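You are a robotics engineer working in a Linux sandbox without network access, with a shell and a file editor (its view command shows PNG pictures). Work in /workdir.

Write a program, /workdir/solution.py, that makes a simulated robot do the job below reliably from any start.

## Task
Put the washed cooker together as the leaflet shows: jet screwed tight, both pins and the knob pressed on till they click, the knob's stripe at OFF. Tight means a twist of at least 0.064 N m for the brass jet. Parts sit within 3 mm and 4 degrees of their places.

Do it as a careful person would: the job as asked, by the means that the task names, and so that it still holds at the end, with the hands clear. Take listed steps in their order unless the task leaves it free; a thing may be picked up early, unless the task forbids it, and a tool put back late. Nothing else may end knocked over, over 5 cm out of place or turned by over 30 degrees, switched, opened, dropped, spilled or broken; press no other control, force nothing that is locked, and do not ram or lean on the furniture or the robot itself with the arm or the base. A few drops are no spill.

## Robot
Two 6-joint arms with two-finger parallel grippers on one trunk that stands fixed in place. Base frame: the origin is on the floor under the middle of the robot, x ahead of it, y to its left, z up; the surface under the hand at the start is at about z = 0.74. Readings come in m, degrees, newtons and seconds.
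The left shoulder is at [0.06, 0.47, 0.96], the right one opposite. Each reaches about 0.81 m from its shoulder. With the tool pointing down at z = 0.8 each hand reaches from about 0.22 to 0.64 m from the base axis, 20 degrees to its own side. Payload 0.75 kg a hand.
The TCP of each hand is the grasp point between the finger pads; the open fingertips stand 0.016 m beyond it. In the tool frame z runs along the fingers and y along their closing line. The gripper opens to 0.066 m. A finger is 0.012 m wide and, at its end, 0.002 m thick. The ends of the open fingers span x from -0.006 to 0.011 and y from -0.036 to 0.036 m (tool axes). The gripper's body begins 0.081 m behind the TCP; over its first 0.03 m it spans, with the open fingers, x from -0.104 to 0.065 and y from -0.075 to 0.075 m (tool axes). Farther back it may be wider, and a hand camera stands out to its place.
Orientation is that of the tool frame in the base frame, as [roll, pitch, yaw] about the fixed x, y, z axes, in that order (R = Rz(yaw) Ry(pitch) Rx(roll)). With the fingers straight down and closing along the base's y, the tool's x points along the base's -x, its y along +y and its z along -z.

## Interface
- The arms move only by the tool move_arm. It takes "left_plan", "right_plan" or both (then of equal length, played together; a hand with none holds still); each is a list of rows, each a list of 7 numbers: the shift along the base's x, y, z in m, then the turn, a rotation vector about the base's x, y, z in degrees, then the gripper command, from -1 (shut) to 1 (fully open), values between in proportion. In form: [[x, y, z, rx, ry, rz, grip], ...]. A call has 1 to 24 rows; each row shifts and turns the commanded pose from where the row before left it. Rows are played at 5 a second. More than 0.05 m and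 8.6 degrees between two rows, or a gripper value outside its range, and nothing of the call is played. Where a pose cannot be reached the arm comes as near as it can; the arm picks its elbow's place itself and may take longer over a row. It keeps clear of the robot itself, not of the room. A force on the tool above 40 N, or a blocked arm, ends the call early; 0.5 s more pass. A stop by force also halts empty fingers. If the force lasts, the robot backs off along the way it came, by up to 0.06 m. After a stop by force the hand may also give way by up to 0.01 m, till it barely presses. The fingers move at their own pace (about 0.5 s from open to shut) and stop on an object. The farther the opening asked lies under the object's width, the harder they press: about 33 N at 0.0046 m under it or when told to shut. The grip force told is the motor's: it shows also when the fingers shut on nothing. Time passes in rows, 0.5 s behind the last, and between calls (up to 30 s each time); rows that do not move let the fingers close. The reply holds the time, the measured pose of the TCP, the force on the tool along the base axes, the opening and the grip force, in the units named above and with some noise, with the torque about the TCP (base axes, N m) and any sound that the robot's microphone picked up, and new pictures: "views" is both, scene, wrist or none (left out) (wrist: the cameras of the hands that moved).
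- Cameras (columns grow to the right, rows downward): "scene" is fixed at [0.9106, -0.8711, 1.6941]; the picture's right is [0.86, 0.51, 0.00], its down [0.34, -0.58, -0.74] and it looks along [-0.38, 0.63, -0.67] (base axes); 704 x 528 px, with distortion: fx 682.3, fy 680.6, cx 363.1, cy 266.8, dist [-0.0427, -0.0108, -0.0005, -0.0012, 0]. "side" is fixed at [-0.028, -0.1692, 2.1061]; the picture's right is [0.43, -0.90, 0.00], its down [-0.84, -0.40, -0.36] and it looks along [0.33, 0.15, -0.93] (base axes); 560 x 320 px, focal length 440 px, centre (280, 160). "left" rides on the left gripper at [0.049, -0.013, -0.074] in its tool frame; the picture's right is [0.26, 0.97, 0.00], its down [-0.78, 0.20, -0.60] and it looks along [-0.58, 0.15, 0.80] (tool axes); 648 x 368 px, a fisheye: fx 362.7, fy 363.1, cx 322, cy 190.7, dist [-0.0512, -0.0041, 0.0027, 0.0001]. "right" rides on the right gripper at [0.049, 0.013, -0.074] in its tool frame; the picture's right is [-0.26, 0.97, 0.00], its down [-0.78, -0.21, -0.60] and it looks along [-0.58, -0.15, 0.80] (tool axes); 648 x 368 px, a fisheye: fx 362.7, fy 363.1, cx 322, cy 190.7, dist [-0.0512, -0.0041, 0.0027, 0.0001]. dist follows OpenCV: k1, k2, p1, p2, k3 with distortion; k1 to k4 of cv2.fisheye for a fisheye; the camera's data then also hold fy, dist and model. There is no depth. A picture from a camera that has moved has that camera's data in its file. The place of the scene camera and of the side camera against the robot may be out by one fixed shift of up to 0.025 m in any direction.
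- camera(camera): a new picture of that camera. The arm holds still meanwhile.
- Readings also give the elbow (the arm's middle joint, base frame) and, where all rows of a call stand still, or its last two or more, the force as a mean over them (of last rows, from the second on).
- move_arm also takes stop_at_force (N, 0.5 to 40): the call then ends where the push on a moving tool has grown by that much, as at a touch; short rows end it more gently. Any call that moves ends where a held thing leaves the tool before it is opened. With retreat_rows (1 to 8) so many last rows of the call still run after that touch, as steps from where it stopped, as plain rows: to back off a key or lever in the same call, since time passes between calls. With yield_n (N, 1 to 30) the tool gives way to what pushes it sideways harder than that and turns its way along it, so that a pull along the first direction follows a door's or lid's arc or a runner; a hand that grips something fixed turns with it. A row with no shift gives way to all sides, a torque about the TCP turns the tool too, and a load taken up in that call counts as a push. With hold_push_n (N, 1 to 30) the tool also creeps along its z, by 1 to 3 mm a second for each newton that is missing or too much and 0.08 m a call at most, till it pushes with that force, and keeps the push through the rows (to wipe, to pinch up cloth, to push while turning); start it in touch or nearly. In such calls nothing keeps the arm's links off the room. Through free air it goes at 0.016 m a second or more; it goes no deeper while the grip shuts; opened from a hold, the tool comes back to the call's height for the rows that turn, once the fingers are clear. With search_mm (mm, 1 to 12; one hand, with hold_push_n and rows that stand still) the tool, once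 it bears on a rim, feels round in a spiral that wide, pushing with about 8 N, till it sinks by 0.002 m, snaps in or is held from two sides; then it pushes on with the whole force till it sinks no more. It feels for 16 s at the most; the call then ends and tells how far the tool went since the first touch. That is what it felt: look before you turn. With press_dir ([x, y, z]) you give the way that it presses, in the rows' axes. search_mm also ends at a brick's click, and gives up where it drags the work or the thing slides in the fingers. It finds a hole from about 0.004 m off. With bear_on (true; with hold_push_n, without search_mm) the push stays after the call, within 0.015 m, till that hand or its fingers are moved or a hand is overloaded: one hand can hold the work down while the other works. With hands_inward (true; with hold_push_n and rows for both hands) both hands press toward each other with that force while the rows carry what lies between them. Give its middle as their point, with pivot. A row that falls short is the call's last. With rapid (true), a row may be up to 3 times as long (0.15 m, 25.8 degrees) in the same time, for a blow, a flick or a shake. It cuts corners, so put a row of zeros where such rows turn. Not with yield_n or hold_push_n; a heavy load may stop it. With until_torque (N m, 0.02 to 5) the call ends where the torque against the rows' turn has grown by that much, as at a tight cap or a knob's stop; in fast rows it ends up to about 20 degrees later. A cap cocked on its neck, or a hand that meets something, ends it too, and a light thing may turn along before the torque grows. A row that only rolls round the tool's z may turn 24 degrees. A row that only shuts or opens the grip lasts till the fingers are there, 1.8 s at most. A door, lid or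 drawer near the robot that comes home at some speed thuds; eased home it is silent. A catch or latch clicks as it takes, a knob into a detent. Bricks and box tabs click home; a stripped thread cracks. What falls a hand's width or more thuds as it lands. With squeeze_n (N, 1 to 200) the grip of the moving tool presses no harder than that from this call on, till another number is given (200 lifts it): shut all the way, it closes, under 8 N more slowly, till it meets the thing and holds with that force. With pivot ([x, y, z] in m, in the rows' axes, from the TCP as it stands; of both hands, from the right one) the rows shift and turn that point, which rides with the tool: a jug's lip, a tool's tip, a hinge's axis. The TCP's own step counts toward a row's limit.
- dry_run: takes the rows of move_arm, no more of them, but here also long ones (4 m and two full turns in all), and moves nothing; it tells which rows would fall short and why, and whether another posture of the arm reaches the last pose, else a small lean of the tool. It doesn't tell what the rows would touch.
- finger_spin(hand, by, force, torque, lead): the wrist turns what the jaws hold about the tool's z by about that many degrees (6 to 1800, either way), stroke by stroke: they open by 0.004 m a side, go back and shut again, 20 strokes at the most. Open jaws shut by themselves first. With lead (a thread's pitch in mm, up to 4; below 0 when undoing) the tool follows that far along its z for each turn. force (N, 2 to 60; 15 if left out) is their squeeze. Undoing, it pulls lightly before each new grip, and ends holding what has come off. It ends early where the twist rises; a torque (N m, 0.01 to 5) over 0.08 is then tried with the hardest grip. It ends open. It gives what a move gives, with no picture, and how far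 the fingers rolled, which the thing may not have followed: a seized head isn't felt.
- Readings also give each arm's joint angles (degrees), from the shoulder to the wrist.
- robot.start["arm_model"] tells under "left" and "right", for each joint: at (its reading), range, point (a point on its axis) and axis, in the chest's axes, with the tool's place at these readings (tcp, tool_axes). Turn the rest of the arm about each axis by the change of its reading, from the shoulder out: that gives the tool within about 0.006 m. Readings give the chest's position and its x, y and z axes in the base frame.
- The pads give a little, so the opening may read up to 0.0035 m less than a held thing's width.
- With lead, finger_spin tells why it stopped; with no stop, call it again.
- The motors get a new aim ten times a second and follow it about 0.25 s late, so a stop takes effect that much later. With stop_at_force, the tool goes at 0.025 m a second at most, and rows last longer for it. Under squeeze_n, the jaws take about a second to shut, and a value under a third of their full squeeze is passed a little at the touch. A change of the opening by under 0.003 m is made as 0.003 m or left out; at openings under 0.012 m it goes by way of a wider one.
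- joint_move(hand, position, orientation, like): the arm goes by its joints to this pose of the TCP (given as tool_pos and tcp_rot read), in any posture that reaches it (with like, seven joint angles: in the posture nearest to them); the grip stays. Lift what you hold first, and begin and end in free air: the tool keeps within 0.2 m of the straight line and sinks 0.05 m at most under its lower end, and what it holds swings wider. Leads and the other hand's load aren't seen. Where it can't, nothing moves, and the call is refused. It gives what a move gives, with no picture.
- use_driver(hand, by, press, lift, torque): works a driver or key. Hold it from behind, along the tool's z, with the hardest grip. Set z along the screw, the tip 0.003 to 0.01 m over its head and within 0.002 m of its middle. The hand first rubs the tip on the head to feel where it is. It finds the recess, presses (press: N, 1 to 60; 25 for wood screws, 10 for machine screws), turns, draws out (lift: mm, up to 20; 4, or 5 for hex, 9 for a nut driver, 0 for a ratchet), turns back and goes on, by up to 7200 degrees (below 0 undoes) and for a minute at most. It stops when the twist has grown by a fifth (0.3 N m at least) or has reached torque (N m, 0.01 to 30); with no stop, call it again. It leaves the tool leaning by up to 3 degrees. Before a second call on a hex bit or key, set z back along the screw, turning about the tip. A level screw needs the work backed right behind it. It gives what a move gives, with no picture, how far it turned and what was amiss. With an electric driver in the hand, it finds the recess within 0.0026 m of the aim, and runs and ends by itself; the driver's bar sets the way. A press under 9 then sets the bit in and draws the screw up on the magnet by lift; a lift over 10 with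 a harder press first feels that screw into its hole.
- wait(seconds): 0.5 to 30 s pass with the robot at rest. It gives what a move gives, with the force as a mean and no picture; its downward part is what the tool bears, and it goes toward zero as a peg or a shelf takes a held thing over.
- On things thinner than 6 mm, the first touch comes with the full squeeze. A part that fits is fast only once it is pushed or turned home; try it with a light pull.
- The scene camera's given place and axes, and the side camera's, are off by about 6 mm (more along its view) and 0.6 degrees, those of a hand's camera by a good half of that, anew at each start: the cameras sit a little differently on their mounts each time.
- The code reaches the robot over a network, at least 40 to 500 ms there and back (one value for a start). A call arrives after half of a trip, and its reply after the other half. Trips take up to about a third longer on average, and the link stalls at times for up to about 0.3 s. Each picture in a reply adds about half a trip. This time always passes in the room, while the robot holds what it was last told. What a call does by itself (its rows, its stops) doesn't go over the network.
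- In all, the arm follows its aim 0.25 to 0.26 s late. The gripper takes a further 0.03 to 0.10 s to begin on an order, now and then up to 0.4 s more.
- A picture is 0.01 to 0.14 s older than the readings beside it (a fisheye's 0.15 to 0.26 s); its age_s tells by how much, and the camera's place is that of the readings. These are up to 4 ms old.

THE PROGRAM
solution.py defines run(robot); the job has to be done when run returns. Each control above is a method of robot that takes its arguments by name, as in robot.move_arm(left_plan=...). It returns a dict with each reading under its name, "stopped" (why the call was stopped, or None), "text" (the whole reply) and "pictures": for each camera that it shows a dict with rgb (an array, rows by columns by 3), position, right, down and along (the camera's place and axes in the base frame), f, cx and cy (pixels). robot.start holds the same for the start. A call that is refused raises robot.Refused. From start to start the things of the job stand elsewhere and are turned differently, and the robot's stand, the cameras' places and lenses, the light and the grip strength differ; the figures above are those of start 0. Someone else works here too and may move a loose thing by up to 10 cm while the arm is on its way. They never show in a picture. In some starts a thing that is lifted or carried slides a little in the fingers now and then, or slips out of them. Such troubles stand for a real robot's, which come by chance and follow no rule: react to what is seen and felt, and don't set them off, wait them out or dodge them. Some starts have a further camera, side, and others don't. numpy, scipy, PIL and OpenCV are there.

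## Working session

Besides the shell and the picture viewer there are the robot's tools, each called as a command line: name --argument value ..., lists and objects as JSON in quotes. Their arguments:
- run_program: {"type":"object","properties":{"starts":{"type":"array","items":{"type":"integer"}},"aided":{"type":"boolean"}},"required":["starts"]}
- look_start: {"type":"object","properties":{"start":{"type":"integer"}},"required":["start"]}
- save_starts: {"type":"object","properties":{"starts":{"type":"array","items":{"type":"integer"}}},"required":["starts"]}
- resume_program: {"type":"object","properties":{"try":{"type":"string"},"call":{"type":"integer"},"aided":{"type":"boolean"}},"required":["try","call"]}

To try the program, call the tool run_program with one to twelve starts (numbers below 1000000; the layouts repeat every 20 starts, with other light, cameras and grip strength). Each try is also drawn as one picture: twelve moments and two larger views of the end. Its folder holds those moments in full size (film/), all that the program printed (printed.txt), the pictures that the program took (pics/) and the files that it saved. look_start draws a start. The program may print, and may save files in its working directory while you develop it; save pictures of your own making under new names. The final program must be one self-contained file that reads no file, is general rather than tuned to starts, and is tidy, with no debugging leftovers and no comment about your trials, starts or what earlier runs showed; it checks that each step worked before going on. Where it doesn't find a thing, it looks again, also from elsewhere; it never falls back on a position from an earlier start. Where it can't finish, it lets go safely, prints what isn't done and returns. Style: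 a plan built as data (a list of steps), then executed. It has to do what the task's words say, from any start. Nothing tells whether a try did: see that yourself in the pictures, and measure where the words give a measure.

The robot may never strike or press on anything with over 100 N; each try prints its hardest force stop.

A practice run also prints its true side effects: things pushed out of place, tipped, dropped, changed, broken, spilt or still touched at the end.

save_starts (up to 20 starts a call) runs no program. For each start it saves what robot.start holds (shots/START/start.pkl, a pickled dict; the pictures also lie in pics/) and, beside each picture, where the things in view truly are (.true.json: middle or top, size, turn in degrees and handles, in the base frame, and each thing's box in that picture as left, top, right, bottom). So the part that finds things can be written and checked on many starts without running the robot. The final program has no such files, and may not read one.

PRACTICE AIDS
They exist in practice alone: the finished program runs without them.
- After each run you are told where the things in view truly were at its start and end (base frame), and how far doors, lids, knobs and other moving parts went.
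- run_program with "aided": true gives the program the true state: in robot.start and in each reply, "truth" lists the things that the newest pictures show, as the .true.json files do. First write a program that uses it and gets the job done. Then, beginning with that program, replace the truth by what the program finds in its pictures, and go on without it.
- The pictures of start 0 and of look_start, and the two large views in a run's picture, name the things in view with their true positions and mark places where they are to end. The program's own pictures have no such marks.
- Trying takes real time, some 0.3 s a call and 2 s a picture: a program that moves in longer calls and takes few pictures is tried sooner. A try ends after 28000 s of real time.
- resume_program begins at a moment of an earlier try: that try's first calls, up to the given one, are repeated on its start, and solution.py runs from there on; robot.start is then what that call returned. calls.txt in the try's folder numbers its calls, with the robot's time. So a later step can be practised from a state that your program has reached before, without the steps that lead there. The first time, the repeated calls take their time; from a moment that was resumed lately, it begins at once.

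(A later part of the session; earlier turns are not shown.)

```bash
cd /workdir; for s in 1 2 3; do echo "== $s"; sed -n '/STEP jet /,/STEP tube/p' runs/034_start$s/log.txt | cut -c1-200 | grep -v "see_cooker" | head -42; done
```

```text
== 1
[89] STEP jet 172s
[92]   found right [ 551.5 -384.7  743.8] T-err [ 1.   1.  -0.2] yaw -2 Ttilt 0 looks 1
[92]   pick lean 36 azimuth 56 radial 10 facing 47 radial 47
[96]   settle 3 [ 0.   0.1  0.2 -0.  -0.1  0. ]
[103]   sink [ 0.4 -0.9 -0.2  0.2 -0.4 -0.2] F [2.3, -0.8, 3.1] 106/0.81 179/0.80
[110]   held [ 0.2 -0.3 -0.1 -0.1  0.1 -0.1] 120/0.81 1 open 13.6 T-err [1.1 0.5 0.5] yaw -1 Ttilt 0
[113]   held [ 0.1  0.  -0.1 -0.   0.1 -0. ] 117/0.78 1 open 13.6 T-err [-0.9  0.2  0. ] yaw -1 Ttilt 0
[116]   settle 3 [ 0.   0.5 -0.2  0.2 -0.   0.1]
[118]     push -4.0 [-0.1 -0.5  3.3] rot [-0.1 -0.2 -0. ] F [-5.9, -6.2, 5.1] T-seat [0.3 0.  3. ] yaw 164 Ttilt 0
[118]   dab at [-0.3  0.   6.6] -> [ 0.2 -0.5 -3.3] T-seat [0.3 0.  3. ] yaw 164 Ttilt 0
[119]   before let go [0.3 0.2 3. ] push 0.0
[122]   left T-seat [0.3 0.  3. ] yaw 128 Ttilt 0 -> T-seat [0.3 0.  3. ] yaw 128 Ttilt 0
[128]   inspect [ 0.1 -0.2  3.1] [-0.5  0.2 19. ] 170/0.82 cooker 315/0.76 309/0. | T-seat [0.3 0.  3. ] yaw 128 Ttilt 0
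[128] STEP jetT 248s
[132]   settle 1 [-0.1  0.6  0.3  0.1 -0.2  0. ]
[138]   sink [-0.8 -0.4 -1.   0.1 -0.5  0.4] F [2.0, 2.1, 1.6] 235/0.59
[148]   stroke 10 False [13.9 21.9 14.1 22.1 13.9 21.9 14.3 14.3 14.3] T [-6  6 12 10  0  5  5 10 10] turned -27.0 T-seat [0.3 0.  3. ] yaw 101 Ttilt 0
[158]   stroke 10 False [13.9 21.9 14.5 22.4 14.1 22.1 14.1 14.1 14.1] T [-1  6 11  2 -5  4 -4 11  3] turned -31.0 T-seat [0.3 0.  3. ] yaw 70 Ttilt 0
[168]   stroke 10 False [13.9 21.9 14.1 22.1 14.1 22.1 14.3 14.3 14.3] T [ 9 10  2  7 -1  6  2  9  7] turned -24.0 T-seat [0.3 0.  3. ] yaw 46 Ttilt 0
[178]   stroke 10 False [14.1 22.1 14.3 22.3 13.9 21.9 13.9 13.9 13.9] T [-3  8 -3  7 -1  4 -2  2 10] turned -26.0 T-seat [0.3 0.  3. ] yaw 20 Ttilt 0
[188]   stroke 10 False [14.1 21.9 13.9 21.9 14.5 22.3 13.9 13.9 13.9] T [ 7  9 -1  7 -4  3 -5 10  9] turned -27.0 T-seat [0.3 0.  3. ] yaw -7 Ttilt 0
[198]   stroke 10 False [14.3 22.3 14.1 21.9 14.1 22.1 13.9 13.9 13.9] T [ 7  9  0  4 -2  4  4  6  7] turned -27.0 T-seat [0.3 0.  3. ] yaw -34 Ttilt 0
[208]   stroke 10 False [14.1 22.1 14.1 22.1 14.5 22.4 13.9 13.9 13.9] T [-4 10  3  6 -3  4 -4  6  8] turned -28.0 T-seat [0.3 0.  2. ] yaw -62 Ttilt 0
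[218]   stroke 10 False [14.3 22.3 14.1 21.9 14.1 22.1 13.9 13.9 13.9] T [ 3 10 -5  4 -5  7 -1 10  8] turned -30.0 T-seat [0.3 0.  2. ] yaw -92 Ttilt 0
[228]   stroke 10 False [14.1 22.1 14.1 22.1 14.5 22.4 13.9 13.9 13.9] T [11 11  5  6  1  8 -5  9  9] turned -30.0 T-seat [0.3 0.  2. ] yaw -122 Ttilt 0
[238]   stroke 10 False [14.3 22.3 13.9 21.9 14.1 22.1 13.9 13.9 13.9] T [  0   3 -11  10   7   8  -1   8  11] turned -31.0 T-seat [0.3 0.  2. ] yaw -153 Ttilt 0
[248]   stroke 10 False [14.1 22.1 14.1 22.1 14.5 22.4 13.9 13.9 13.9] T [ 0  7  1  4  4  6 -3 11  6] turned -30.0 T-seat [0.3 0.  2. ] yaw 177 Ttilt 0
[258]   stroke 10 False [14.3 22.3 13.9 21.9 14.1 22.1 13.9 13.9 13.9] T [-2  9 10  6 -5  2  1  7 11] turned -28.0 T-seat [0.3 0.  2. ] yaw 149 Ttilt 0
[268]   stroke 10 False [13.9 21.9 14.1 22.1 14.5 22.4 13.9 13.9 13.9] T [-12  11  -4   7   7   8 -10   6  10] turned -30.0 T-seat [0.3 0.  2. ] yaw 119 Ttilt 0
[278]   stroke 10 False [14.3 22.3 13.9 21.9 14.1 22.1 14.1 14.1 14.1] T [ 2  7  5  9 -1  7 -3  8  7] turned -28.0 T-seat [0.3 0.  2. ] yaw 91 Ttilt 0
[288]   stroke 10 False [14.1 21.9 14.3 22.3 14.3 22.3 13.9 13.9 13.9] T [ 9 10  2  8  5  4  1 12  8] turned -29.0 T-seat [0.3 0.  2. ] yaw 62 Ttilt 0
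[298]   stroke 10 False [14.1 22.1 13.9 21.9 13.9 21.9 14.3 14.3 14.3] T [-2  4 10  9 -6  8  1  1  5] turned -28.0 T-seat [0.3 0.  2. ] yaw 34 Ttilt 0
[308]   stroke 10 False [13.9 21.9 14.5 22.4 14.3 22.1 14.1 14.1 14.1] T [15  8  2  9  8  4 -4  7 11] turned -27.0 T-seat [0.3 0.  2. ] yaw 7 Ttilt 0
[318]   stroke 10 False [13.9 21.9 14.1 22.1 13.9 21.9 14.3 14.3 14.3] T [ 9  8 12  4 -6  3  1  6  6] turned -27.0 T-seat [0.3 0.  2. ] yaw -20 Ttilt 0
[328]   stroke 10 False [14.1 21.9 14.5 22.4 14.1 22.1 14.1 14.1 14.1] T [ 9  8 11  8 -5  6 -2 11  6] turned -28.0 T-seat [0.3 0.  2. ] yaw -48 Ttilt 0
[338]   stroke 10 False [13.9 21.9 14.1 22.1 14.1 22.1 14.3 14.3 14.3] T [-3  8 13  5 -5  8 -6  8  6] turned -25.0 T-seat [0.3 0.  1. ] yaw -73 Ttilt 0
[348]   stroke 10 False [14.1 22.1 14.3 22.3 13.9 21.9 13.9 13.9 13.9] T [ 6  3  4  6 -5  8 -1 10  9] turned -26.0 T-seat [0.3 0.  1. ] yaw -99 Ttilt 0
[358]   stroke 10 False [13.9 21.9 13.9 21.9 14.5 22.3 13.9 13.9 13.9] T [-1  2  8  6 -4  2 -4 13  9] turned -28.0 T-seat [0.3 0.  1. ] yaw -127 Ttilt 0
[368]   stroke 10 False [14.3 22.3 14.1 22.1 14.1 22.1 13.9 13.9 13.9] T [ 3  2 -8  9 10  3 -1  7  7] turned -28.0 T-seat [0.3 0.  1. ] yaw -155 Ttilt 0
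[378]   stroke 10 False [14.1 22.1 13.9 21.9 14.5 22.4 14.1 13.9 13.9] T [ 0 10  9  5 -3  3 -1 11  5] turned -30.0 T-seat [0.3 0.  1. ] yaw 175 Ttilt 0
[388]   stroke 10 False [14.3 22.3 14.1 21.9 14.1 22.1 13.9 13.9 13.9] T [ 4  9 16 12 -1  7  2  9  7] turned -28.0 T-seat [0.3 0.  1. ] yaw 147 Ttilt 0
[398]   stroke 10 False [14.1 22.1 14.1 22.1 14.5 22.4 13.9 13.9 13.9] T [ 8  8 -5  4 -3  4  8  9  3] turned -30.0 T-seat [0.3 0.  1. ] yaw 117 Ttilt 0
== 2
[86] STEP jet 165s
[89]   found right [ 438.8 -481.6  743.7] T-err [-1.8 -0.6 -0.3] yaw 0 Ttilt 0 looks 1
[89]   pick lean 0 azimuth 1 radial -2 facing 48 radial 48
[92]   settle 2 [-0.7 -0.5 -1.1 -0.1  0.2 -0. ]
[99]   sink [-0.8 -0.4 -0.5  0.   0.1 -0.2] F [0.3, 0.0, 2.7] 101/0.79 175/0.81
[106]   held [-0.  -0.2 -0.1 -0.2  0.  -0.1] 118/0.77 1 open 13.4 T-err [-1.6 -0.5 -0.3] yaw -1 Ttilt 1
[109]   held [ 0.  -0.   0.   0.1  0.  -0.1] 119/0.78 1 open 13.4 T-err [-0.4  0.4  1.4] yaw -1 Ttilt 1
[113]   settle 4 [ 0.   0.3 -0.5  0.   0.   0.1]
[115]     push -4.0 [-0.3 -0.1  3.9] rot [-0.1 -0.2  0.3] F [-6.5, -6.7, 7.4] T-seat [0.3 0.  3. ] yaw -130 Ttilt 0
[115]   dab at [-0.2 -0.   6.6] -> [-0.1 -0.1 -2.7] T-seat [0.3 0.  3. ] yaw -130 Ttilt 0
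[116]   before let go [-0.4  0.2  3.8] push 0.0
[119]   left T-seat [0.3 0.  3. ] yaw -166 Ttilt 0 -> T-seat [0.3 0.  3. ] yaw -167 Ttilt 0
[125]   inspect [ 0.1 -0.6  3.3] [-1.6 -0.4 23.1] 174/0.80 cooker 294/0.73 285/0. | T-seat [0.3 0.  3. ] yaw -167 Ttilt 0
[125] STEP jetT 234s
[129]   settle 1 [ 0.7  0.1 -0.1 -0.  -0.4  0.2]
[134]   sink [-0.3 -0.5 -0.2  0.  -0.2  0.2] F [-1.1, -0.8, 2.1] 282/0.66
[144]   stroke 10 False [14.  22.1 14.  22.1 14.  22.1 14.3 14.3 14.3] T [-3 13  6 10 -4  6 11  8 11] turned -31.0 T-seat [0.3 0.  3. ] yaw 162 Ttilt 0
[154]   stroke 10 False [14.  22.1 14.3 22.4 14.  22.1 14.  14.  14. ] T [ 0 10 11 10 11 10  8 13 12] turned -28.0 T-seat [0.3 0.  3. ] yaw 134 Ttilt 0
[164]   stroke 10 False [14.  22.1 14.  22.1 14.  22.1 14.3 14.3 14.3] T [-12   9  11   9  10   9  13  13  12] turned -23.0 T-seat [0.3 0.  3. ] yaw 111 Ttilt 0
[174]   stroke 10 False [14.3 22.4 14.3 22.1 14.  22.1 14.  14.  14. ] T [-13  10   8  11  11  12  -3  13  14] turned -29.0 T-seat [0.3 0.  3. ] yaw 82 Ttilt 0
[184]   stroke 10 False [14.  22.1 14.  22.1 14.3 22.1 14.  14.  14. ] T [-5 10  8  8 -3  8 -2 16 12] turned -27.0 T-seat [0.3 0.  3. ] yaw 55 Ttilt 0
[194]   stroke 10 False [14.3 22.4 14.  22.1 14.  22.1 14.  14.  14. ] T [-10  12   7  13   8  11  -7  13  12] turned -28.0 T-seat [0.3 0.  3. ] yaw 27 Ttilt 0
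[204]   stroke 10 False [14.  22.1 14.  22.1 14.6 22.4 14.  14.  14. ] T [ 0  8  9 11  1  8 -2 14 13] turned -28.0 T-seat [0.3 0.  2. ] yaw -1 Ttilt 0
[214]   stroke 10 False [14.3 22.4 14.  22.1 14.  22.1 14.  14.  14. ] T [-3 12  8  8  6 15 14 12 10] turned -29.0 T-seat [0.3 0.  2. ] yaw -30 Ttilt 0
[224]   stroke 10 False [14.  22.1 14.  22.1 14.3 22.4 14.  14.  14. ] T [ 1 13 10  7  3  9 12 14 11] turned -28.0 T-seat [0.3 0.  2. ] yaw -58 Ttilt 0
[234]   stroke 10 False [14.3 22.4 14.  22.1 14.  22.1 14.3 14.3 14.3] T [-7 10 11 10  6 10 11 12 10] turned -27.0 T-seat [0.3 0.  2. ] yaw -85 Ttilt 0
[244]   stroke 10 False [14.  22.1 14.3 22.1 14.  22.1 14.  14.  14. ] T [-1  9  6  6  5 14 -3 12 12] turned -29.0 T-seat [0.3 0.  2. ] yaw -114 Ttilt 0
[254]   stroke 10 False [14.  22.1 14.  22.1 14.  22.1 14.3 14.3 14.3] T [-2  8  4 15  2  9 -5 13 12] turned -26.0 T-seat [0.3 0.  2. ] yaw -140 Ttilt 0
[264]   stroke 10 False [14.  22.1 14.3 22.4 14.  22.1 14.  14.  14. ] T [ 0 10  7 11  7  8 10 10 15] turned -27.0 T-seat [0.3 0.  2. ] yaw -167 Ttilt 0
[274]   stroke 10 False [14.  22.1 14.  22.1 14.  22.1 14.3 14.3 14. ] T [-6  7  5 12 -4  6  7 12 10] turned -20.0 T-seat [0.3 0.  2. ] yaw 173 Ttilt 0
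[284]   stroke 10 False [14.3 22.4 14.  22.1 14.  22.1 14.  14.  14. ] T [ 8 13 12 12  8 13  7 14 15] turned -28.0 T-seat [0.3 0.  2. ] yaw 145 Ttilt 0
[294]   stroke 10 False [14.  22.1 14.  22.1 14.3 22.4 14.  14.  14. ] T [-5 15  4 11  8 13 10  8 10] turned -27.0 T-seat [0.3 0.  2. ] yaw 118 Ttilt 0
[304]   stroke 10 False [14.3 22.4 14.  22.1 14.  22.1 14.  14.  14. ] T [ 0  9  9  8 -3 14 -3 12 11] turned -30.0 T-seat [0.3 0.  2. ] yaw 88 Ttilt 0
[314]   stroke 10 False [14.  22.1 14.  22.1 14.3 22.4 14.  14.  14. ] T [ 0  7 11 10 10  5  0 10 10] turned -29.0 T-seat [0.3 0.  2. ] yaw 59 Ttilt 0
[324]   stroke 10 False [14.3 22.1 14.  22.1 14.  22.1 14.  14.  14. ] T [ 3  7  9 10 -3  7  7  9 12] turned -28.0 T-seat [0.3 0.  2. ] yaw 31 Ttilt 0
[334]   stroke 10 False [14.  22.1 14.  22.1 14.3 22.1 14.  14.  14. ] T [-2 12  5 10 11 13 -2 11 11] turned -27.0 T-seat [0.3 0.  1. ] yaw 4 Ttilt 0
[344]   stroke 10 False [14.3 22.1 14.  22.1 14.  22.1 14.3 14.3 14.3] T [-3  7  6 12  8 12  8 15  9] turned -27.0 T-seat [0.3 0.  1. ] yaw -23 Ttilt 0
[354]   stroke 10 False [14.  22.1 14.3 22.4 14.  22.1 14.  14.  14. ] T [ 7 12  9  7 10  5  1 15  9] turned -27.0 T-seat [0.3 0.  1. ] yaw -50 Ttilt 0
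[364]   stroke 10 False [14.  22.1 14.  22.1 14.  22.1 14.3 14.3 14. ] T [ 0  7  9 11 -3  6  8 13  9] turned -19.0 T-seat [0.3 0.  1. ] yaw -69 Ttilt 0
[374]   stroke 10 False [14.3 22.4 14.  22.1 14.  22.1 14.  14.  14. ] T [-4 12 11 15 12 10 11 10  9] turned -28.0 T-seat [0.3 0.  1. ] yaw -97 Ttilt 0
[384]   stroke 10 False [14.  22.1 14.  22.1 14.3 22.4 14.  14.  14. ] T [-6 14  7 10 -7  8  9 12 12] turned -28.0 T-seat [0.3 0.  1. ] yaw -125 Ttilt 0
[394]   stroke 10 False [14.3 22.4 14.  22.1 14.  22.1 14.  14.  14. ] T [ 2 10  6 13 -4  7  8 10 10] turned -27.0 T-seat [0.3 0.  1. ] yaw -152 Ttilt 0
== 3
[86] STEP jet 162s
[89]   found right [ 476.5 -439.8  743.3] T-err [-0.9  0.1 -0.7] yaw 0 Ttilt 0 looks 1
[89]   pick lean 9 azimuth 3 radial 4 facing 47 radial 47
[92]   settle 2 [-0.7  0.1 -0.6 -0.1  0.  -0.2]
[99]   sink [ 0.  -0.   0.3  0.2 -0.6 -0. ] F [1.3, 0.7, 2.4] 96/0.72 161/0.72
[106]   held [ 0.5 -0.4  0.2  0.1  0.1 -0.2] 112/0.73 1 open 13.5 T-err [-0.9  0.3  0.1] yaw -1 Ttilt 1
[109]   held [ 0.1  0.  -0.1 -0.   0.  -0.1] 112/0.73 1 open 13.5 T-err [-0.7  0.4  0.2] yaw -1 Ttilt 1
[113]   settle 4 [ 0.5  0.3 -0.4  0.1 -0.1 -0.1]
[115]     push -4.0 [ 0.5 -0.1  3.5] rot [ 0.1 -0.2  0.1] F [-0.4, -1.1, 6.4] T-seat [ 0.3 -0.9  3. ] yaw -132 Ttilt 0
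[115]   dab at [-0.2 -0.   6.6] -> [ 0.7 -0.1 -3.1] T-seat [ 0.3 -0.9  3. ] yaw -132 Ttilt 0
[116]   before let go [ 0.2 -0.1  3.5] push 0.0
[119]   left T-seat [ 0.3 -0.9  3. ] yaw -168 Ttilt 0 -> T-seat [ 0.3 -0.9  3. ] yaw -168 Ttilt 0
[125]   inspect [ 0.5 -0.8  3. ] [-2.6 -0.8 21.8] 148/0.67 cooker 293/0.71 292/0. | T-seat [ 0.3 -0.9  3. ] yaw -168 Ttilt 0
[125] STEP jetT 230s
[131]   settle 3 [-0.2  0.4  0.5 -0.1 -0.   0. ]
[137]   sink [-0.3  0.5  0.3  0.3  0.1  0.4] F [0.2, 0.9, 3.4] 276/0.64
[147]   stroke 10 False [13.9 22.1 13.9 21.8 14.2 22.1 14.5 14.2 14.2] T [ 5  7  5  7  0 12 -3 11 11] turned -19.0 T-seat [ 0.3 -0.9  3. ] yaw 173 Ttilt 0
[157]   stroke 10 False [14.2 22.4 14.2 22.1 13.9 22.1 14.2 14.2 14.2] T [-2 10  1  8  0  6 -1  7 10] turned -29.0 T-seat [ 0.3 -0.9  3. ] yaw 144 Ttilt 0
[167]   stroke 10 False [14.2 22.1 14.2 22.1 14.5 22.4 14.2 13.9 13.9] T [ 5  9  2  8  1 10  0 12 11] turned -28.0 T-seat [ 0.3 -0.9  3. ] yaw 116 Ttilt 0
[177]   stroke 10 False [14.2 22.1 13.9 21.8 13.9 21.8 14.2 14.2 14.2] T [ 1  6  4  8  0  7 12 12  9] turned -27.0 T-seat [ 0.3 -0.9  3. ] yaw 89 Ttilt 0
[187]   stroke 10 False [13.9 22.1 14.2 22.4 14.5 22.4 13.9 13.9 13.9] T [ 2  7  0  5 -2  8  9  6  7] turned -29.0 T-seat [ 0.3 -0.9  3. ] yaw 60 Ttilt 0
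[197]   stroke 10 False [14.2 22.1 13.9 22.1 13.9 21.8 14.2 14.2 14.2] T [ 0 10 12 10 11  8 -2  6 12] turned -29.0 T-seat [ 0.3 -0.9  3. ] yaw 31 Ttilt 0
[207]   stroke 10 False [13.9 22.1 14.5 22.4 14.2 22.1 14.2 14.2 14.2] T [ 2  8  1  7 -3  5  4 12  7] turned -27.0 T-seat [ 0.3 -0.9  2. ] yaw 4 Ttilt 0
[217]   stroke 10 False [14.2 22.1 13.9 22.1 13.9 22.1 14.2 14.2 14.2] T [-13   8  -1  10   3   8  -2  10   8] turned -27.0 T-seat [ 0.3 -0.9  2. ] yaw -23 Ttilt 0
[227]   stroke 10 False [13.9 22.1 14.5 22.4 14.2 22.1 14.2 14.2 14.2] T [-9  8  5 10  3  8 -1 10 12] turned -29.0 T-seat [ 0.3 -0.9  2. ] yaw -52 Ttilt 0
[237]   stroke 10 False [13.9 22.1 13.9 21.8 14.2 22.1 14.5 14.5 14.5] T [-6  8  0  8 -3  7  1  9 12] turned -27.0 T-seat [ 0.3 -0.9  2. ] yaw -79 Ttilt 0
[247]   stroke 10 False [14.2 22.1 14.5 22.4 13.9 22.1 14.2 14.2 14.2] T [ 6  8 -1  7 -1  5  2  7  8] turned -28.0 T-seat [ 0.3 -0.9  2. ] yaw -107 Ttilt 0
[257]   stroke 10 False [13.9 22.1 13.9 21.8 14.2 22.1 14.2 14.2 14.2] T [-10  12   9  10   3   6   4   9  12] turned -25.0 T-seat [ 0.3 -0.9  2. ] yaw -132 Ttilt 0
[267]   stroke 10 False [14.2 22.1 14.2 22.1 13.9 22.1 13.9 13.9 13.9] T [-16   8   0   8   0   4   2   8   8] turned -27.0 T-seat [ 0.3 -0.9  2. ] yaw -159 Ttilt 0
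[277]   stroke 10 False [14.2 22.1 14.2 22.1 14.5 22.4 14.2 14.2 14.2] T [-1  7 11  7  5  7  9 10  9] turned -26.0 T-seat [ 0.3 -0.9  2. ] yaw 175 Ttilt 0
[287]   stroke 10 False [14.2 22.4 13.9 22.1 13.9 22.1 13.9 13.9 13.9] T [ 2  7  3  8  0 10  1 14 10] turned -28.0 T-seat [ 0.3 -0.9  2. ] yaw 147 Ttilt 0
[297]   stroke 10 False [14.2 22.1 14.2 22.1 14.5 22.4 13.9 13.9 13.9] T [ 4 10  6 10 -2  7  0  7 13] turned -28.0 T-seat [ 0.3 -0.9  2. ] yaw 119 Ttilt 0
[307]   stroke 10 False [14.2 22.1 13.9 22.1 13.9 21.8 14.2 14.2 14.2] T [ 5  9  2  9 -3  7  2  5 13] turned -28.0 T-seat [ 0.3 -0.9  2. ] yaw 91 Ttilt 0
[317]   stroke 10 False [13.9 22.1 14.5 22.4 14.2 22.1 14.2 14.2 14.2] T [-8 10  0  9 -2  9 -3  9 12] turned -26.0 T-seat [ 0.3 -0.9  2. ] yaw 65 Ttilt 0
[327]   stroke 10 False [13.9 22.1 13.9 22.1 13.9 22.1 14.2 14.2 14.2] T [ 1  7  3  5  2  5  2 11 11] turned -26.0 T-seat [ 0.3 -0.9  2. ] yaw 39 Ttilt 0
[337]   stroke 10 False [14.2 22.1 14.5 22.4 13.9 22.1 14.2 14.2 14.2] T [ 1  9  4 10  0  7  1  6  8] turned -27.0 T-seat [ 0.3 -0.9  2. ] yaw 12 Ttilt 0
[347]   stroke 10 False [13.9 22.1 13.9 21.8 14.2 22.1 14.5 14.2 14.2] T [ 2 12  0 10  2  8 -1  7  9] turned -20.0 T-seat [ 0.3 -0.9  1. ] yaw -8 Ttilt 0
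[357]   stroke 10 False [14.2 22.4 13.9 22.1 14.2 22.1 14.2 14.2 14.2] T [-9  8  4 11  5  6  7  8  8] turned -28.0 T-seat [ 0.3 -0.9  1. ] yaw -36 Ttilt 0
[367]   stroke 10 False [14.2 22.1 14.2 22.1 14.5 22.4 13.9 13.9 13.9] T [-11  12   2   8  10  10  -1   8  14] turned -29.0 T-seat [ 0.3 -0.9  1. ] yaw -65 Ttilt 0
[377]   stroke 10 False [14.2 22.1 13.9 22.1 14.2 22.1 13.9 13.9 13.9] T [ 5  6 -1  6 -1  9 12 12  9] turned -27.0 T-seat [ 0.3 -0.9  1. ] yaw -92 Ttilt 0
[387]   stroke 10 False [13.9 22.1 14.2 22.4 14.2 22.4 13.9 13.9 13.9] T [-9 10  6 10 -5  7 -2  9 10] turned -27.0 T-seat [ 0.3 -0.9  1. ] yaw -119 Ttilt 0
[397]   stroke 10 False [14.2 22.1 14.2 22.1 13.9 22.1 14.2 14.2 14.2] T [-8  7 -2  8 -2  6  9 14 10] turned -28.0 T-seat [ 0.3 -0.9  1. ] yaw -147 Ttilt 0
```

```bash
cd /workdir; ls; wc -l src/*.py
```

```text
__pycache__
dev
pics
runs
shots
solution.py
src
start0
tmp
  100 src/a_geometry.py
  134 src/b_shapes.py
  228 src/c_view.py
  258 src/d_arm.py
   84 src/e_parts.py
   87 src/f_survey.py
   49 src/f_zfind.py
   29 src/g_work.py
  152 src/h_scout.py
  183 src/i_hand.py
  147 src/j_fit.py
  130 src/k_job.py
 1581 total
```

```bash
cd /workdir; cat src/a_geometry.py src/b_shapes.py src/c_view.py
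```

```text
import copy
from collections import namedtuple

import cv2
import numpy as np
from scipy.optimize import least_squares
from scipy.spatial.transform import Rotation

MM = 0.001
DEG = np.pi / 180
UP = np.array([0.0, 0.0, 1.0])


class Setback(Exception):
    """An attempt at a step has failed."""


# ---------------------------------------------------------------- poses (4 x 4)

def frame(at=(0, 0, 0), axes=np.eye(3)):
    pose = np.eye(4)
    pose[:3, :3], pose[:3, 3] = axes, at
    return pose


def spin(rotvec):
    return cv2.Rodrigues(np.asarray(rotvec, float))[0]


def rotvec(axes):
    return Rotation.from_matrix(axes).as_rotvec()


def about(axis, degrees):
    return spin(np.eye(3)["xyz".index(axis)] * degrees * DEG)


def upright(at, yaw=0.0):
    return frame(at, about("z", yaw))


def inverse(pose):
    return frame(-pose[:3, :3].T @ pose[:3, 3], pose[:3, :3].T)


def carry(pose, points):
    return np.asarray(points, float) @ pose[:3, :3].T + pose[:3, 3]


def nudged(pose, twist):
    """The pose shifted by twist[:3] and turned about its own origin by twist[3:]."""
    return frame(pose[:3, 3] + twist[:3], spin(twist[3:]) @ pose[:3, :3])


def shifted(pose, by):
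    return frame(pose[:3, 3] + by, pose[:3, :3])


def gap(start, end):
    """The twist that takes one pose to another."""
    return np.r_[end[:3, 3] - start[:3, 3], rotvec(end[:3, :3] @ start[:3, :3].T)]


def heading(vector):
    return np.arctan2(vector[1], vector[0]) / DEG


def yaw_of(pose):
    return heading(pose[:3, 0])


def tilt_of(pose):
    return np.arccos(np.clip(pose[2, 2], -1, 1)) / DEG


def wrap(degrees, period=360):
    return (degrees + period / 2) % period - period / 2


def flat(vector):
    return float(np.hypot(vector[0], vector[1]))


def unit(vectors):
    return vectors / (np.linalg.norm(vectors, axis=-1, keepdims=True) + 1e-12)


def squared_up(axes):
    u, _, v = np.linalg.svd(np.array(axes, float))
    return u @ v


def spread(*sigmas):
    """Standard deviations of a pose: three in mm, three in degrees."""
    return np.array(sigmas, float) * ([MM] * 3 + [DEG] * 3)


def hinged(pose, point, shift_axes, turn_axes):
    """The six twists of a pose that shift it along some axes and turn it about others through a point."""
    return np.block([[shift_axes, np.cross(turn_axes.T, pose[:3, 3] - point).T], [np.zeros((3, 3)), turn_axes]])


# ---------------------------------------------------------------- shapes (sizes in mm)

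SKIN = 0.35 * MM


def line(a, b, step):
    """Points along a straight edge, and its direction at each."""
    count = max(1, int(np.linalg.norm(b - a) / step))
    return a + (b - a) * ((np.arange(count) + 0.5) / count)[:, None], np.tile(unit(b - a), (count, 1))


def slab(points, eye, low, high):
    """The stretch (0 to 1) of each sight line that runs between two heights."""
    if high - low < 2 * SKIN:
        return np.zeros((2, len(points)))
    rise = eye[2] - points[:, 2]
    rise = np.where(abs(rise) < 1e-9, 1e-9, rise)
    a, b = (low + SKIN - points[:, 2]) / rise, (high - SKIN - points[:, 2]) / rise
    return np.maximum(np.minimum(a, b), 0), np.minimum(np.maximum(a, b), 1)


class Round:
    """A disc, ring or cone. Rims: T and B are its top and bottom, t and b its bore's, S its sides."""

    def __init__(self, low, high, radius, bore=0, top=None, at=(0, 0), colour="grey", rims="TBtbS"):
        self.low, self.high, self.radius, self.bore = low * MM, high * MM, radius * MM, bore * MM
        self.top = self.radius if top is None else top * MM
        self.at, self.colour, self.rims = np.r_[at, 0] * MM, colour, rims

    def circle(self, radius, height, step):
        count = int(np.clip(2 * np.pi * radius / step, 10, 72))
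        angle = np.arange(count) * 2 * np.pi / count
        out = np.c_[np.cos(angle), np.sin(angle), np.zeros(count)]
        return self.at + radius * out + height * UP, np.cross(UP, out)

    def moved(self, by):
        twin = copy.copy(self)
        twin.at, twin.low, twin.high = self.at + by * [1, 1, 0], self.low + by[2], self.high + by[2]
        return twin

    def edges(self, eye, step):
        rims = dict(T=(self.top, self.high), B=(self.radius, self.low),
                    t=(self.bore, self.high), b=(self.bore, self.low))
        found = [self.circle(*rim, step) for key, rim in rims.items() if key in self.rims and rim[0]]
        away = eye - self.at
        if "S" in self.rims and flat(away) > 1.5 * self.radius:
            for side in (-1, 1):
                out = about("z", heading(away) + side * np.arccos(self.radius / flat(away)) / DEG)[:, 0]
                found.append(line(self.at + self.radius * out + self.low * UP,
                                  self.at + self.top * out + self.high * UP, step))
        return found

    def skin(self, step):
        levels = (0.25, 0.75)
        top = [self.circle(self.bore + k * (self.top - self.bore), self.high, step)[0] for k in levels]
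        wall = [self.circle(self.radius + k * (self.top - self.radius),
                            self.low + k * (self.high - self.low), step)[0] for k in levels]
        return np.vstack(top + wall)

    def distance(self, points):
        out = np.linalg.norm((points - self.at)[:, :2], axis=1)
        return np.max([out - self.radius, self.bore - out, points[:, 2] - self.high, self.low - points[:, 2]], 0)

    def hides(self, points, eye):
        first, last = slab(points, eye, self.low, self.high)
        start, way = (points - self.at)[:, :2], (eye - points)[:, :2]
        nearest = np.clip(-(start * way).sum(1) / ((way * way).sum(1) + 1e-12), first, last)
        near, a, b = (np.linalg.norm(start + way * t[:, None], axis=1) for t in (nearest, first, last))
        return (first < last) & (near < min(self.radius, self.top) - SKIN) & (np.maximum(a, b) > self.bore + SKIN)


class Prism:
    """An upright prism on a convex outline that runs anticlockwise."""

    def __init__(self, low, high, outline, colour="grey", rims="TBS"):
        self.low, self.high, self.colour, self.rims = low * MM, high * MM, colour, rims
        self.corners = np.c_[outline, np.zeros(len(outline))] * MM
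        self.next, self.radius = np.roll(self.corners, -1, 0), np.linalg.norm(self.corners, axis=1).max()

    def moved(self, by):
        return Prism((self.low + by[2]) / MM, (self.high + by[2]) / MM, (self.corners + by)[:, :2] / MM, self.colour, self.rims)

    def edges(self, eye, step):
        found = []
        for a, b in zip(self.corners, self.next):
            low, high = self.low * UP, self.high * UP
            ends = dict(T=(a + high, b + high), B=(a + low, b + low), S=(a + low, a + high))
            found += [line(*ends[key], max(step, np.linalg.norm(b - a) / 40)) for key in self.rims]
        return found

    def skin(self, step):
        middle = self.corners.mean(0)
        rim = np.vstack([line(a, b, step)[0] for a, b in zip(self.corners, self.next)])
        return np.vstack([(rim + middle) / 2 + self.high * UP, rim + (self.low + self.high) / 2 * UP])

    def distance(self, points):
        sides = [(points - a) @ unit(np.cross(b - a, UP)) for a, b in zip(self.corners, self.next)]
        return np.max(sides + [points[:, 2] - self.high, self.low - points[:, 2]], 0)

    def hides(self, points, eye):
        first, last = slab(points, eye, self.low, self.high)
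        for a, b in zip(self.corners, self.next):
            out = unit(np.cross(b - a, UP))
            outside, rate = (points - a) @ out + SKIN, (eye - points) @ out
            crossing = -outside / np.where(abs(rate) < 1e-9, 1e-9, rate)
            first = np.where(rate < 0, np.maximum(first, crossing), first)
            last = np.where(rate < 0, last, np.minimum(last, crossing))
        return first < last


def box(x0, x1, y0, y1, yaw=0):
    return np.array([(x0, y0), (x1, y0), (x1, y1), (x0, y1)]) @ about("z", yaw)[:2, :2].T


def polygon(radius, sides):
    return np.array([about("z", k * 360 / sides)[:2, 0] * radius for k in range(sides)])


def hidden(solids, pose, points, eye):
    """Which points the solids, standing at pose, hide from the eye."""
    back = inverse(pose)
    points, eye = carry(back, points), carry(back, eye)
    return np.any([solid.hides(points, eye) for solid in solids], 0)


def outline(solids, pose, eye, step):
    """The visible edges of the solids, in their own frame: points and directions."""
    eye = carry(inverse(pose), eye)
    edges = [edge for solid in solids for edge in solid.edges(eye, step)]
    points, ways = (np.vstack(column) for column in zip(*edges))
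    seen = ~hidden(solids, np.eye(4), points, eye)
    return points[seen], ways[seen]


# ---------------------------------------------------------------- pictures

# One finger in the tool frame (mm; y counts from its inner face): its crisp edges, and its bulk.
FINGER_EDGES = np.array([[(7.2, 0, 15.5), (-0.9, 0, 15.5)],
                         [(-2.5, 0.2, 13.1), (-11.3, 2.6, -11.6)],
                         [(8.3, 3.2, 13.9), (11.7, 9.8, -2.4)]]) * MM
FINGER_BULK = [np.array(points) * MM for points in (
    [(8, 0, 15.5), (8, 2.6, 15.5), (-1.7, 0, 15.5), (-1.7, 2.6, 15.5), (16, 18, -22),
     (17, 0, -48), (17, 24, -48), (-24, 6, -48), (-24, 24, -48)],
    [(10 + 12 * np.cos(a), y, -44 + 12 * np.sin(a)) for a in np.arange(12) * np.pi / 6 for y in (8, 38)],
    [(x, y, -48) for x in (-30, 5) for y in (10, 55)])]

# For each colour: the least and the most yellowness, redness and brightness that it shows.
COLOURS = dict(brass=[(0.125, 0, 0.2), (1, 0.13, 2)], copper=[(0.03, 0.12, 0.1), (0.16, 1, 2)],
               red=[(-0.06, 0.09, 0.1), (0.04, 1, 2)], white=[(-0.05, -0.05, 0.72), (0.05, 0.04, 2)],
               grey=[(-0.06, -0.06, 0.25), (0.04, 0.03, 0.92)], black=[(-0.08, -0.08, -1), (0.05, 0.04, 0.6)],
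               shade=[(-0.08, -0.08, -1), (0.12, 0.1, 0.55)], enamel=[(-0.08, -0.08, -1), (0.05, 0.04, 0.85)])


def on_fingers(points, opening):
    """Points of one finger, laid on both."""
    return [(points + [0, opening / 2, 0]) * [1, side, 1] for side in (1, -1)]


def sample(image, pixels):
    """The image at these pixels, and 0 outside it."""
    grid = np.asarray(pixels, np.float32).reshape(-1, 2)
    count = len(grid)
    grid = np.pad(grid, ((0, -count % 256), (0, 0))).reshape(-1, 256, 2)
    values = cv2.remap(image, grid, None, cv2.INTER_LINEAR)
    return values.reshape(-1, *image.shape[2:])[:count].reshape(*np.shape(pixels)[:-1], *image.shape[2:])


class View:
    """A picture of a hand's fisheye camera, taken from a known pose."""

    def __init__(self, picture, pose):
        self.picture, self.rgb, self.pose = picture, picture["rgb"], pose
        self.focal = np.array([picture["f"], picture["fy"]])
        self.centre = np.array([picture["cx"], picture["cy"]])
        self.dist = np.array(picture["dist"][:4])
        self.image = cv2.GaussianBlur(self.rgb.astype(np.float32), (0, 0), 0.7)
        self.free = np.pad(np.ones(np.array(self.rgb.shape[:2]) - 4, np.float32), 2)
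        self.blockers, self.maps = [], {}

    @property
    def eye(self):
        return self.pose[:3, 3]

    def bend(self, angle):
        return 1 + angle ** 2 * np.polyval(self.dist[::-1], angle ** 2)

    def project(self, points):
        local = (points - self.eye) @ self.pose[:3, :3]
        off = np.hypot(local[..., 0], local[..., 1]) + 1e-12
        angle = np.minimum(np.arctan2(off, local[..., 2]), 1.5)
        return local[..., :2] * (angle * self.bend(angle) / off)[..., None] * self.focal + self.centre

    def ray(self, pixels):
        off = (np.asarray(pixels, float) - self.centre) / self.focal
        angle = bent = np.linalg.norm(off, axis=-1, keepdims=True) + 1e-12
        for _ in range(8):
            angle = bent / self.bend(angle)
        return np.concatenate([off / bent * np.sin(angle), np.cos(angle)], -1) @ self.pose[:3, :3].T

    def on_level(self, pixels, height):
        ray = self.ray(pixels)
        return self.eye + ray * ((height - self.eye[2]) / np.minimum(ray[..., 2:], -1e-3))

    def mask_fingers(self, tool, opening):
        for bulk in FINGER_BULK:
            for finger in on_fingers(bulk, opening):
                between = np.linspace(0, 1, 9)[:, None, None, None]
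                cloud = (finger[:, None] * between + finger[None] * (1 - between)).reshape(-1, 3)
                hull = cv2.convexHull(np.round(self.project(carry(tool, cloud))).astype(np.int32))
                cv2.fillConvexPoly(self.free, hull, 0)
                cv2.polylines(self.free, [hull], True, 0, 4)

    def sees(self, points):
        seen = sample(self.free, self.project(points)) > 0.99
        for solids, pose in self.blockers:
            seen &= ~hidden(solids, pose, points, self.eye)
        return seen

    def across(self, points, ways):
        """Where edge points fall in the picture, and the direction across each edge."""
        pixels = self.project(points)
        along = unit(self.project(points + ways * 0.1 * MM) - pixels)
        return pixels, along[..., ::-1] * [1, -1]

    def find_edges(self, pixels, normals, reach):
        """For each point: how far along its normal the likeliest edge lies, and how clear it is."""
        steps = np.arange(-reach - 1.5, reach + 1.51, 0.5)
        comb = pixels[:, None] + normals[:, None] * steps[:, None]
        along = (normals[:, ::-1] * [1, -1])[:, None]
        profile = sum(sample(self.image, comb + k * along) for k in (-1, 0, 1)) / 3
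        free = sample(self.free, comb) > 0.99
        slope = np.linalg.norm(profile[:, 2:] - profile[:, :-2], axis=2)
        slope *= 140 / (40 + (profile[:, 2:] + profile[:, :-2]).mean(2) / 2)
        left, middle, right = slope[:, :-2], slope[:, 1:-1], slope[:, 2:]
        peak = (middle >= left) & (middle > right) & free[:, :-4] & free[:, 4:]
        merit = peak * np.minimum(middle, 25 + middle / 10) * np.exp(-(steps[2:-2] / reach) ** 2)
        best = np.arange(len(pixels)), merit.argmax(1)
        curve = np.minimum(left[best] - 2 * middle[best] + right[best], -1e-6)
        offset = steps[2:-2][best[1]] + np.clip(0.25 * (left[best] - right[best]) / curve, -0.25, 0.25)
        return offset, np.clip((middle[best] - 3) / 10, 0, 1) * peak[best]

    def grain(self, blur):
        """The direction and strength of the picture's edges, spread over blur pixels."""
        if blur not in self.maps:
            gain = 17 / (40 + self.image.mean(2, keepdims=True))
            dx, dy = (cv2.Sobel(self.image, -1, *order) * gain for order in ((1, 0), (0, 1)))
            grain = np.dstack([(dx * dx - dy * dy).sum(2), 2 * (dx * dy).sum(2)])
            grain *= (self.free / ((dx * dx + dy * dy).sum(2) + 50))[..., None]
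            self.maps[blur] = cv2.GaussianBlur(grain, (0, 0), blur)
        return self.maps[blur]

    def scan(self, points, ways, shifts, blur):
        """For each shift of these edges: how well the picture's edges run along them, to within blur pixels."""
        x, y = self.across(points + shifts.mean(0), ways)[1].T
        grain = sample(self.grain(blur), self.project(points + shifts[:, None]))
        return (grain * np.c_[x * x - y * y, 2 * x * y]).sum(2).mean(1)

    def clutter(self, points):
        """How much of the picture at these points is edges, from 0 to 1."""
        return (np.linalg.norm(sample(self.grain(1.6), self.project(points)), axis=1) * self.sees(points)).mean()

    def tint(self, colour):
        """How well each pixel has this colour, from 0 to 1."""
        if colour not in self.maps:
            red, green, blue = self.image.transpose(2, 0, 1)
            total = red + green + blue + 20
            tones = np.dstack([(green - blue) / total, (red - green) / total, total / np.percentile(total, 90)])
            low, high = np.array(COLOURS[colour])
            inside = np.minimum(tones - low, high - tones) / [0.03, 0.03, 0.2] + 0.5
            self.maps[colour] = (np.clip(inside, 0, 1).prod(2) * self.free).astype(np.float32)
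        return self.maps[colour]

    def colour_match(self, solids, pose, shifts=np.zeros((1, 3))):
        """For each shift of the solids: how well the picture has their colours."""
        found, shown = 0, 1e-3
        for solid in solids:
            if solid.colour:
                points = carry(pose, solid.skin(max(3 * MM, solid.radius / 2)))
                points = points[~hidden(solids, pose, points, self.eye)]
                if len(points):
                    pixels = self.project(points + shifts[:, None])
                    found = found + sample(self.tint(solid.colour), pixels).sum(1)
                    shown = shown + sample(self.free, pixels).sum(1)
        return found / shown + np.zeros(len(shifts))


class Fit:
    """A shape's pose as pictures show it."""

    def __init__(self, pose, matched=0.0, expected=0, information=None):
        self.pose, self.matched, self.expected, self.information = pose, matched, expected, information
        self.share = self.merit = matched / max(expected, 12)


def fit_edges(views, edges_of, pose, sigma, reaches, start=None):
    """Moves a shape till its edges lie on those in the pictures; sigma is how far the pose may be off.

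    edges_of(view, pose) gives the edges that should show; reaches are the search widths in pixels.
    """
    sigma = np.asarray(sigma)
    loose = sigma if sigma.ndim == 2 else np.diag(sigma)
    twist = np.zeros(6) if start is None else np.linalg.lstsq(loose, gap(pose, start), rcond=None)[0]
    fit = Fit(pose)
    for reach in reaches:
        now = nudged(pose, loose @ twist)
        offsets, weights, slopes = [], [], []
        for view in views:
            points, ways = edges_of(view, now)
            points, ways = carry(now, points), ways @ now[:3, :3].T
            seen = view.sees(points)
            if not seen.any():
                continue
            points = points[seen]
            pixels, normals = view.across(points, ways[seen])
            offset, weight = view.find_edges(pixels, normals, reach)
            rate = np.stack([((view.project(points + 0.1 * MM * axis) - pixels) * normals).sum(1)
                             for axis in np.eye(3)], 1) / (0.1 * MM)
            offsets.append(offset)
            weights.append(weight)
            slopes.append(np.c_[rate, np.cross(points - now[:3, 3], rate)])
        if not offsets:
            return Fit(pose)
        offset, weight, slope = np.concatenate(offsets), np.concatenate(weights), np.vstack(slopes)
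        scale, step = max(reach / 4, 0.7), np.zeros(6)
        for soft in (3, 2, 1.5, 1, 1):
            miss = offset - slope @ loose @ step
            trust = weight / (1 + (miss / (soft * scale)) ** 2) / (1.5 * scale) ** 2
            information = slope.T @ (slope * trust[:, None])
            step = np.linalg.solve(loose.T @ information @ loose + np.eye(6),
                                   loose.T @ slope.T @ (trust * offset) - twist)
        miss = offset - slope @ loose @ step
        twist = twist + step
        fit = Fit(nudged(pose, loose @ twist), (weight * np.exp(-miss ** 2 / 2)).sum(), len(miss), information)
    return fit


def edges_of(solids):
    def edges(view, pose):
        pixel = np.linalg.norm(view.eye - pose[:3, 3]) / view.focal[0]
        return outline(solids, pose, view.eye, 3.5 * pixel)
    return edges


def fit_shape(views, solids, pose, sigma, reaches=(6, 4, 3, 2.5, 2), start=None):
    return fit_edges(views, edges_of(solids), pose, sigma, reaches, start)


def lattice(step, *halves):
    """Shifts, step apart, out to these half widths along x, y and z."""
    ticks = [np.arange(-int(half / step), int(half / step) + 1) * step for half in halves]
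    return np.stack(np.meshgrid(*ticks), -1).reshape(-1, 3)


def peaks(places, scores, apart, count):
    """Indices of the best scores whose places lie apart."""
    scores, found = np.array(scores, float), []
    while len(found) < count and np.isfinite(scores).any():
        found.append(scores.argmax())
        scores[np.linalg.norm(places - places[found[-1]], axis=1) < apart] = -np.inf
    return found
```

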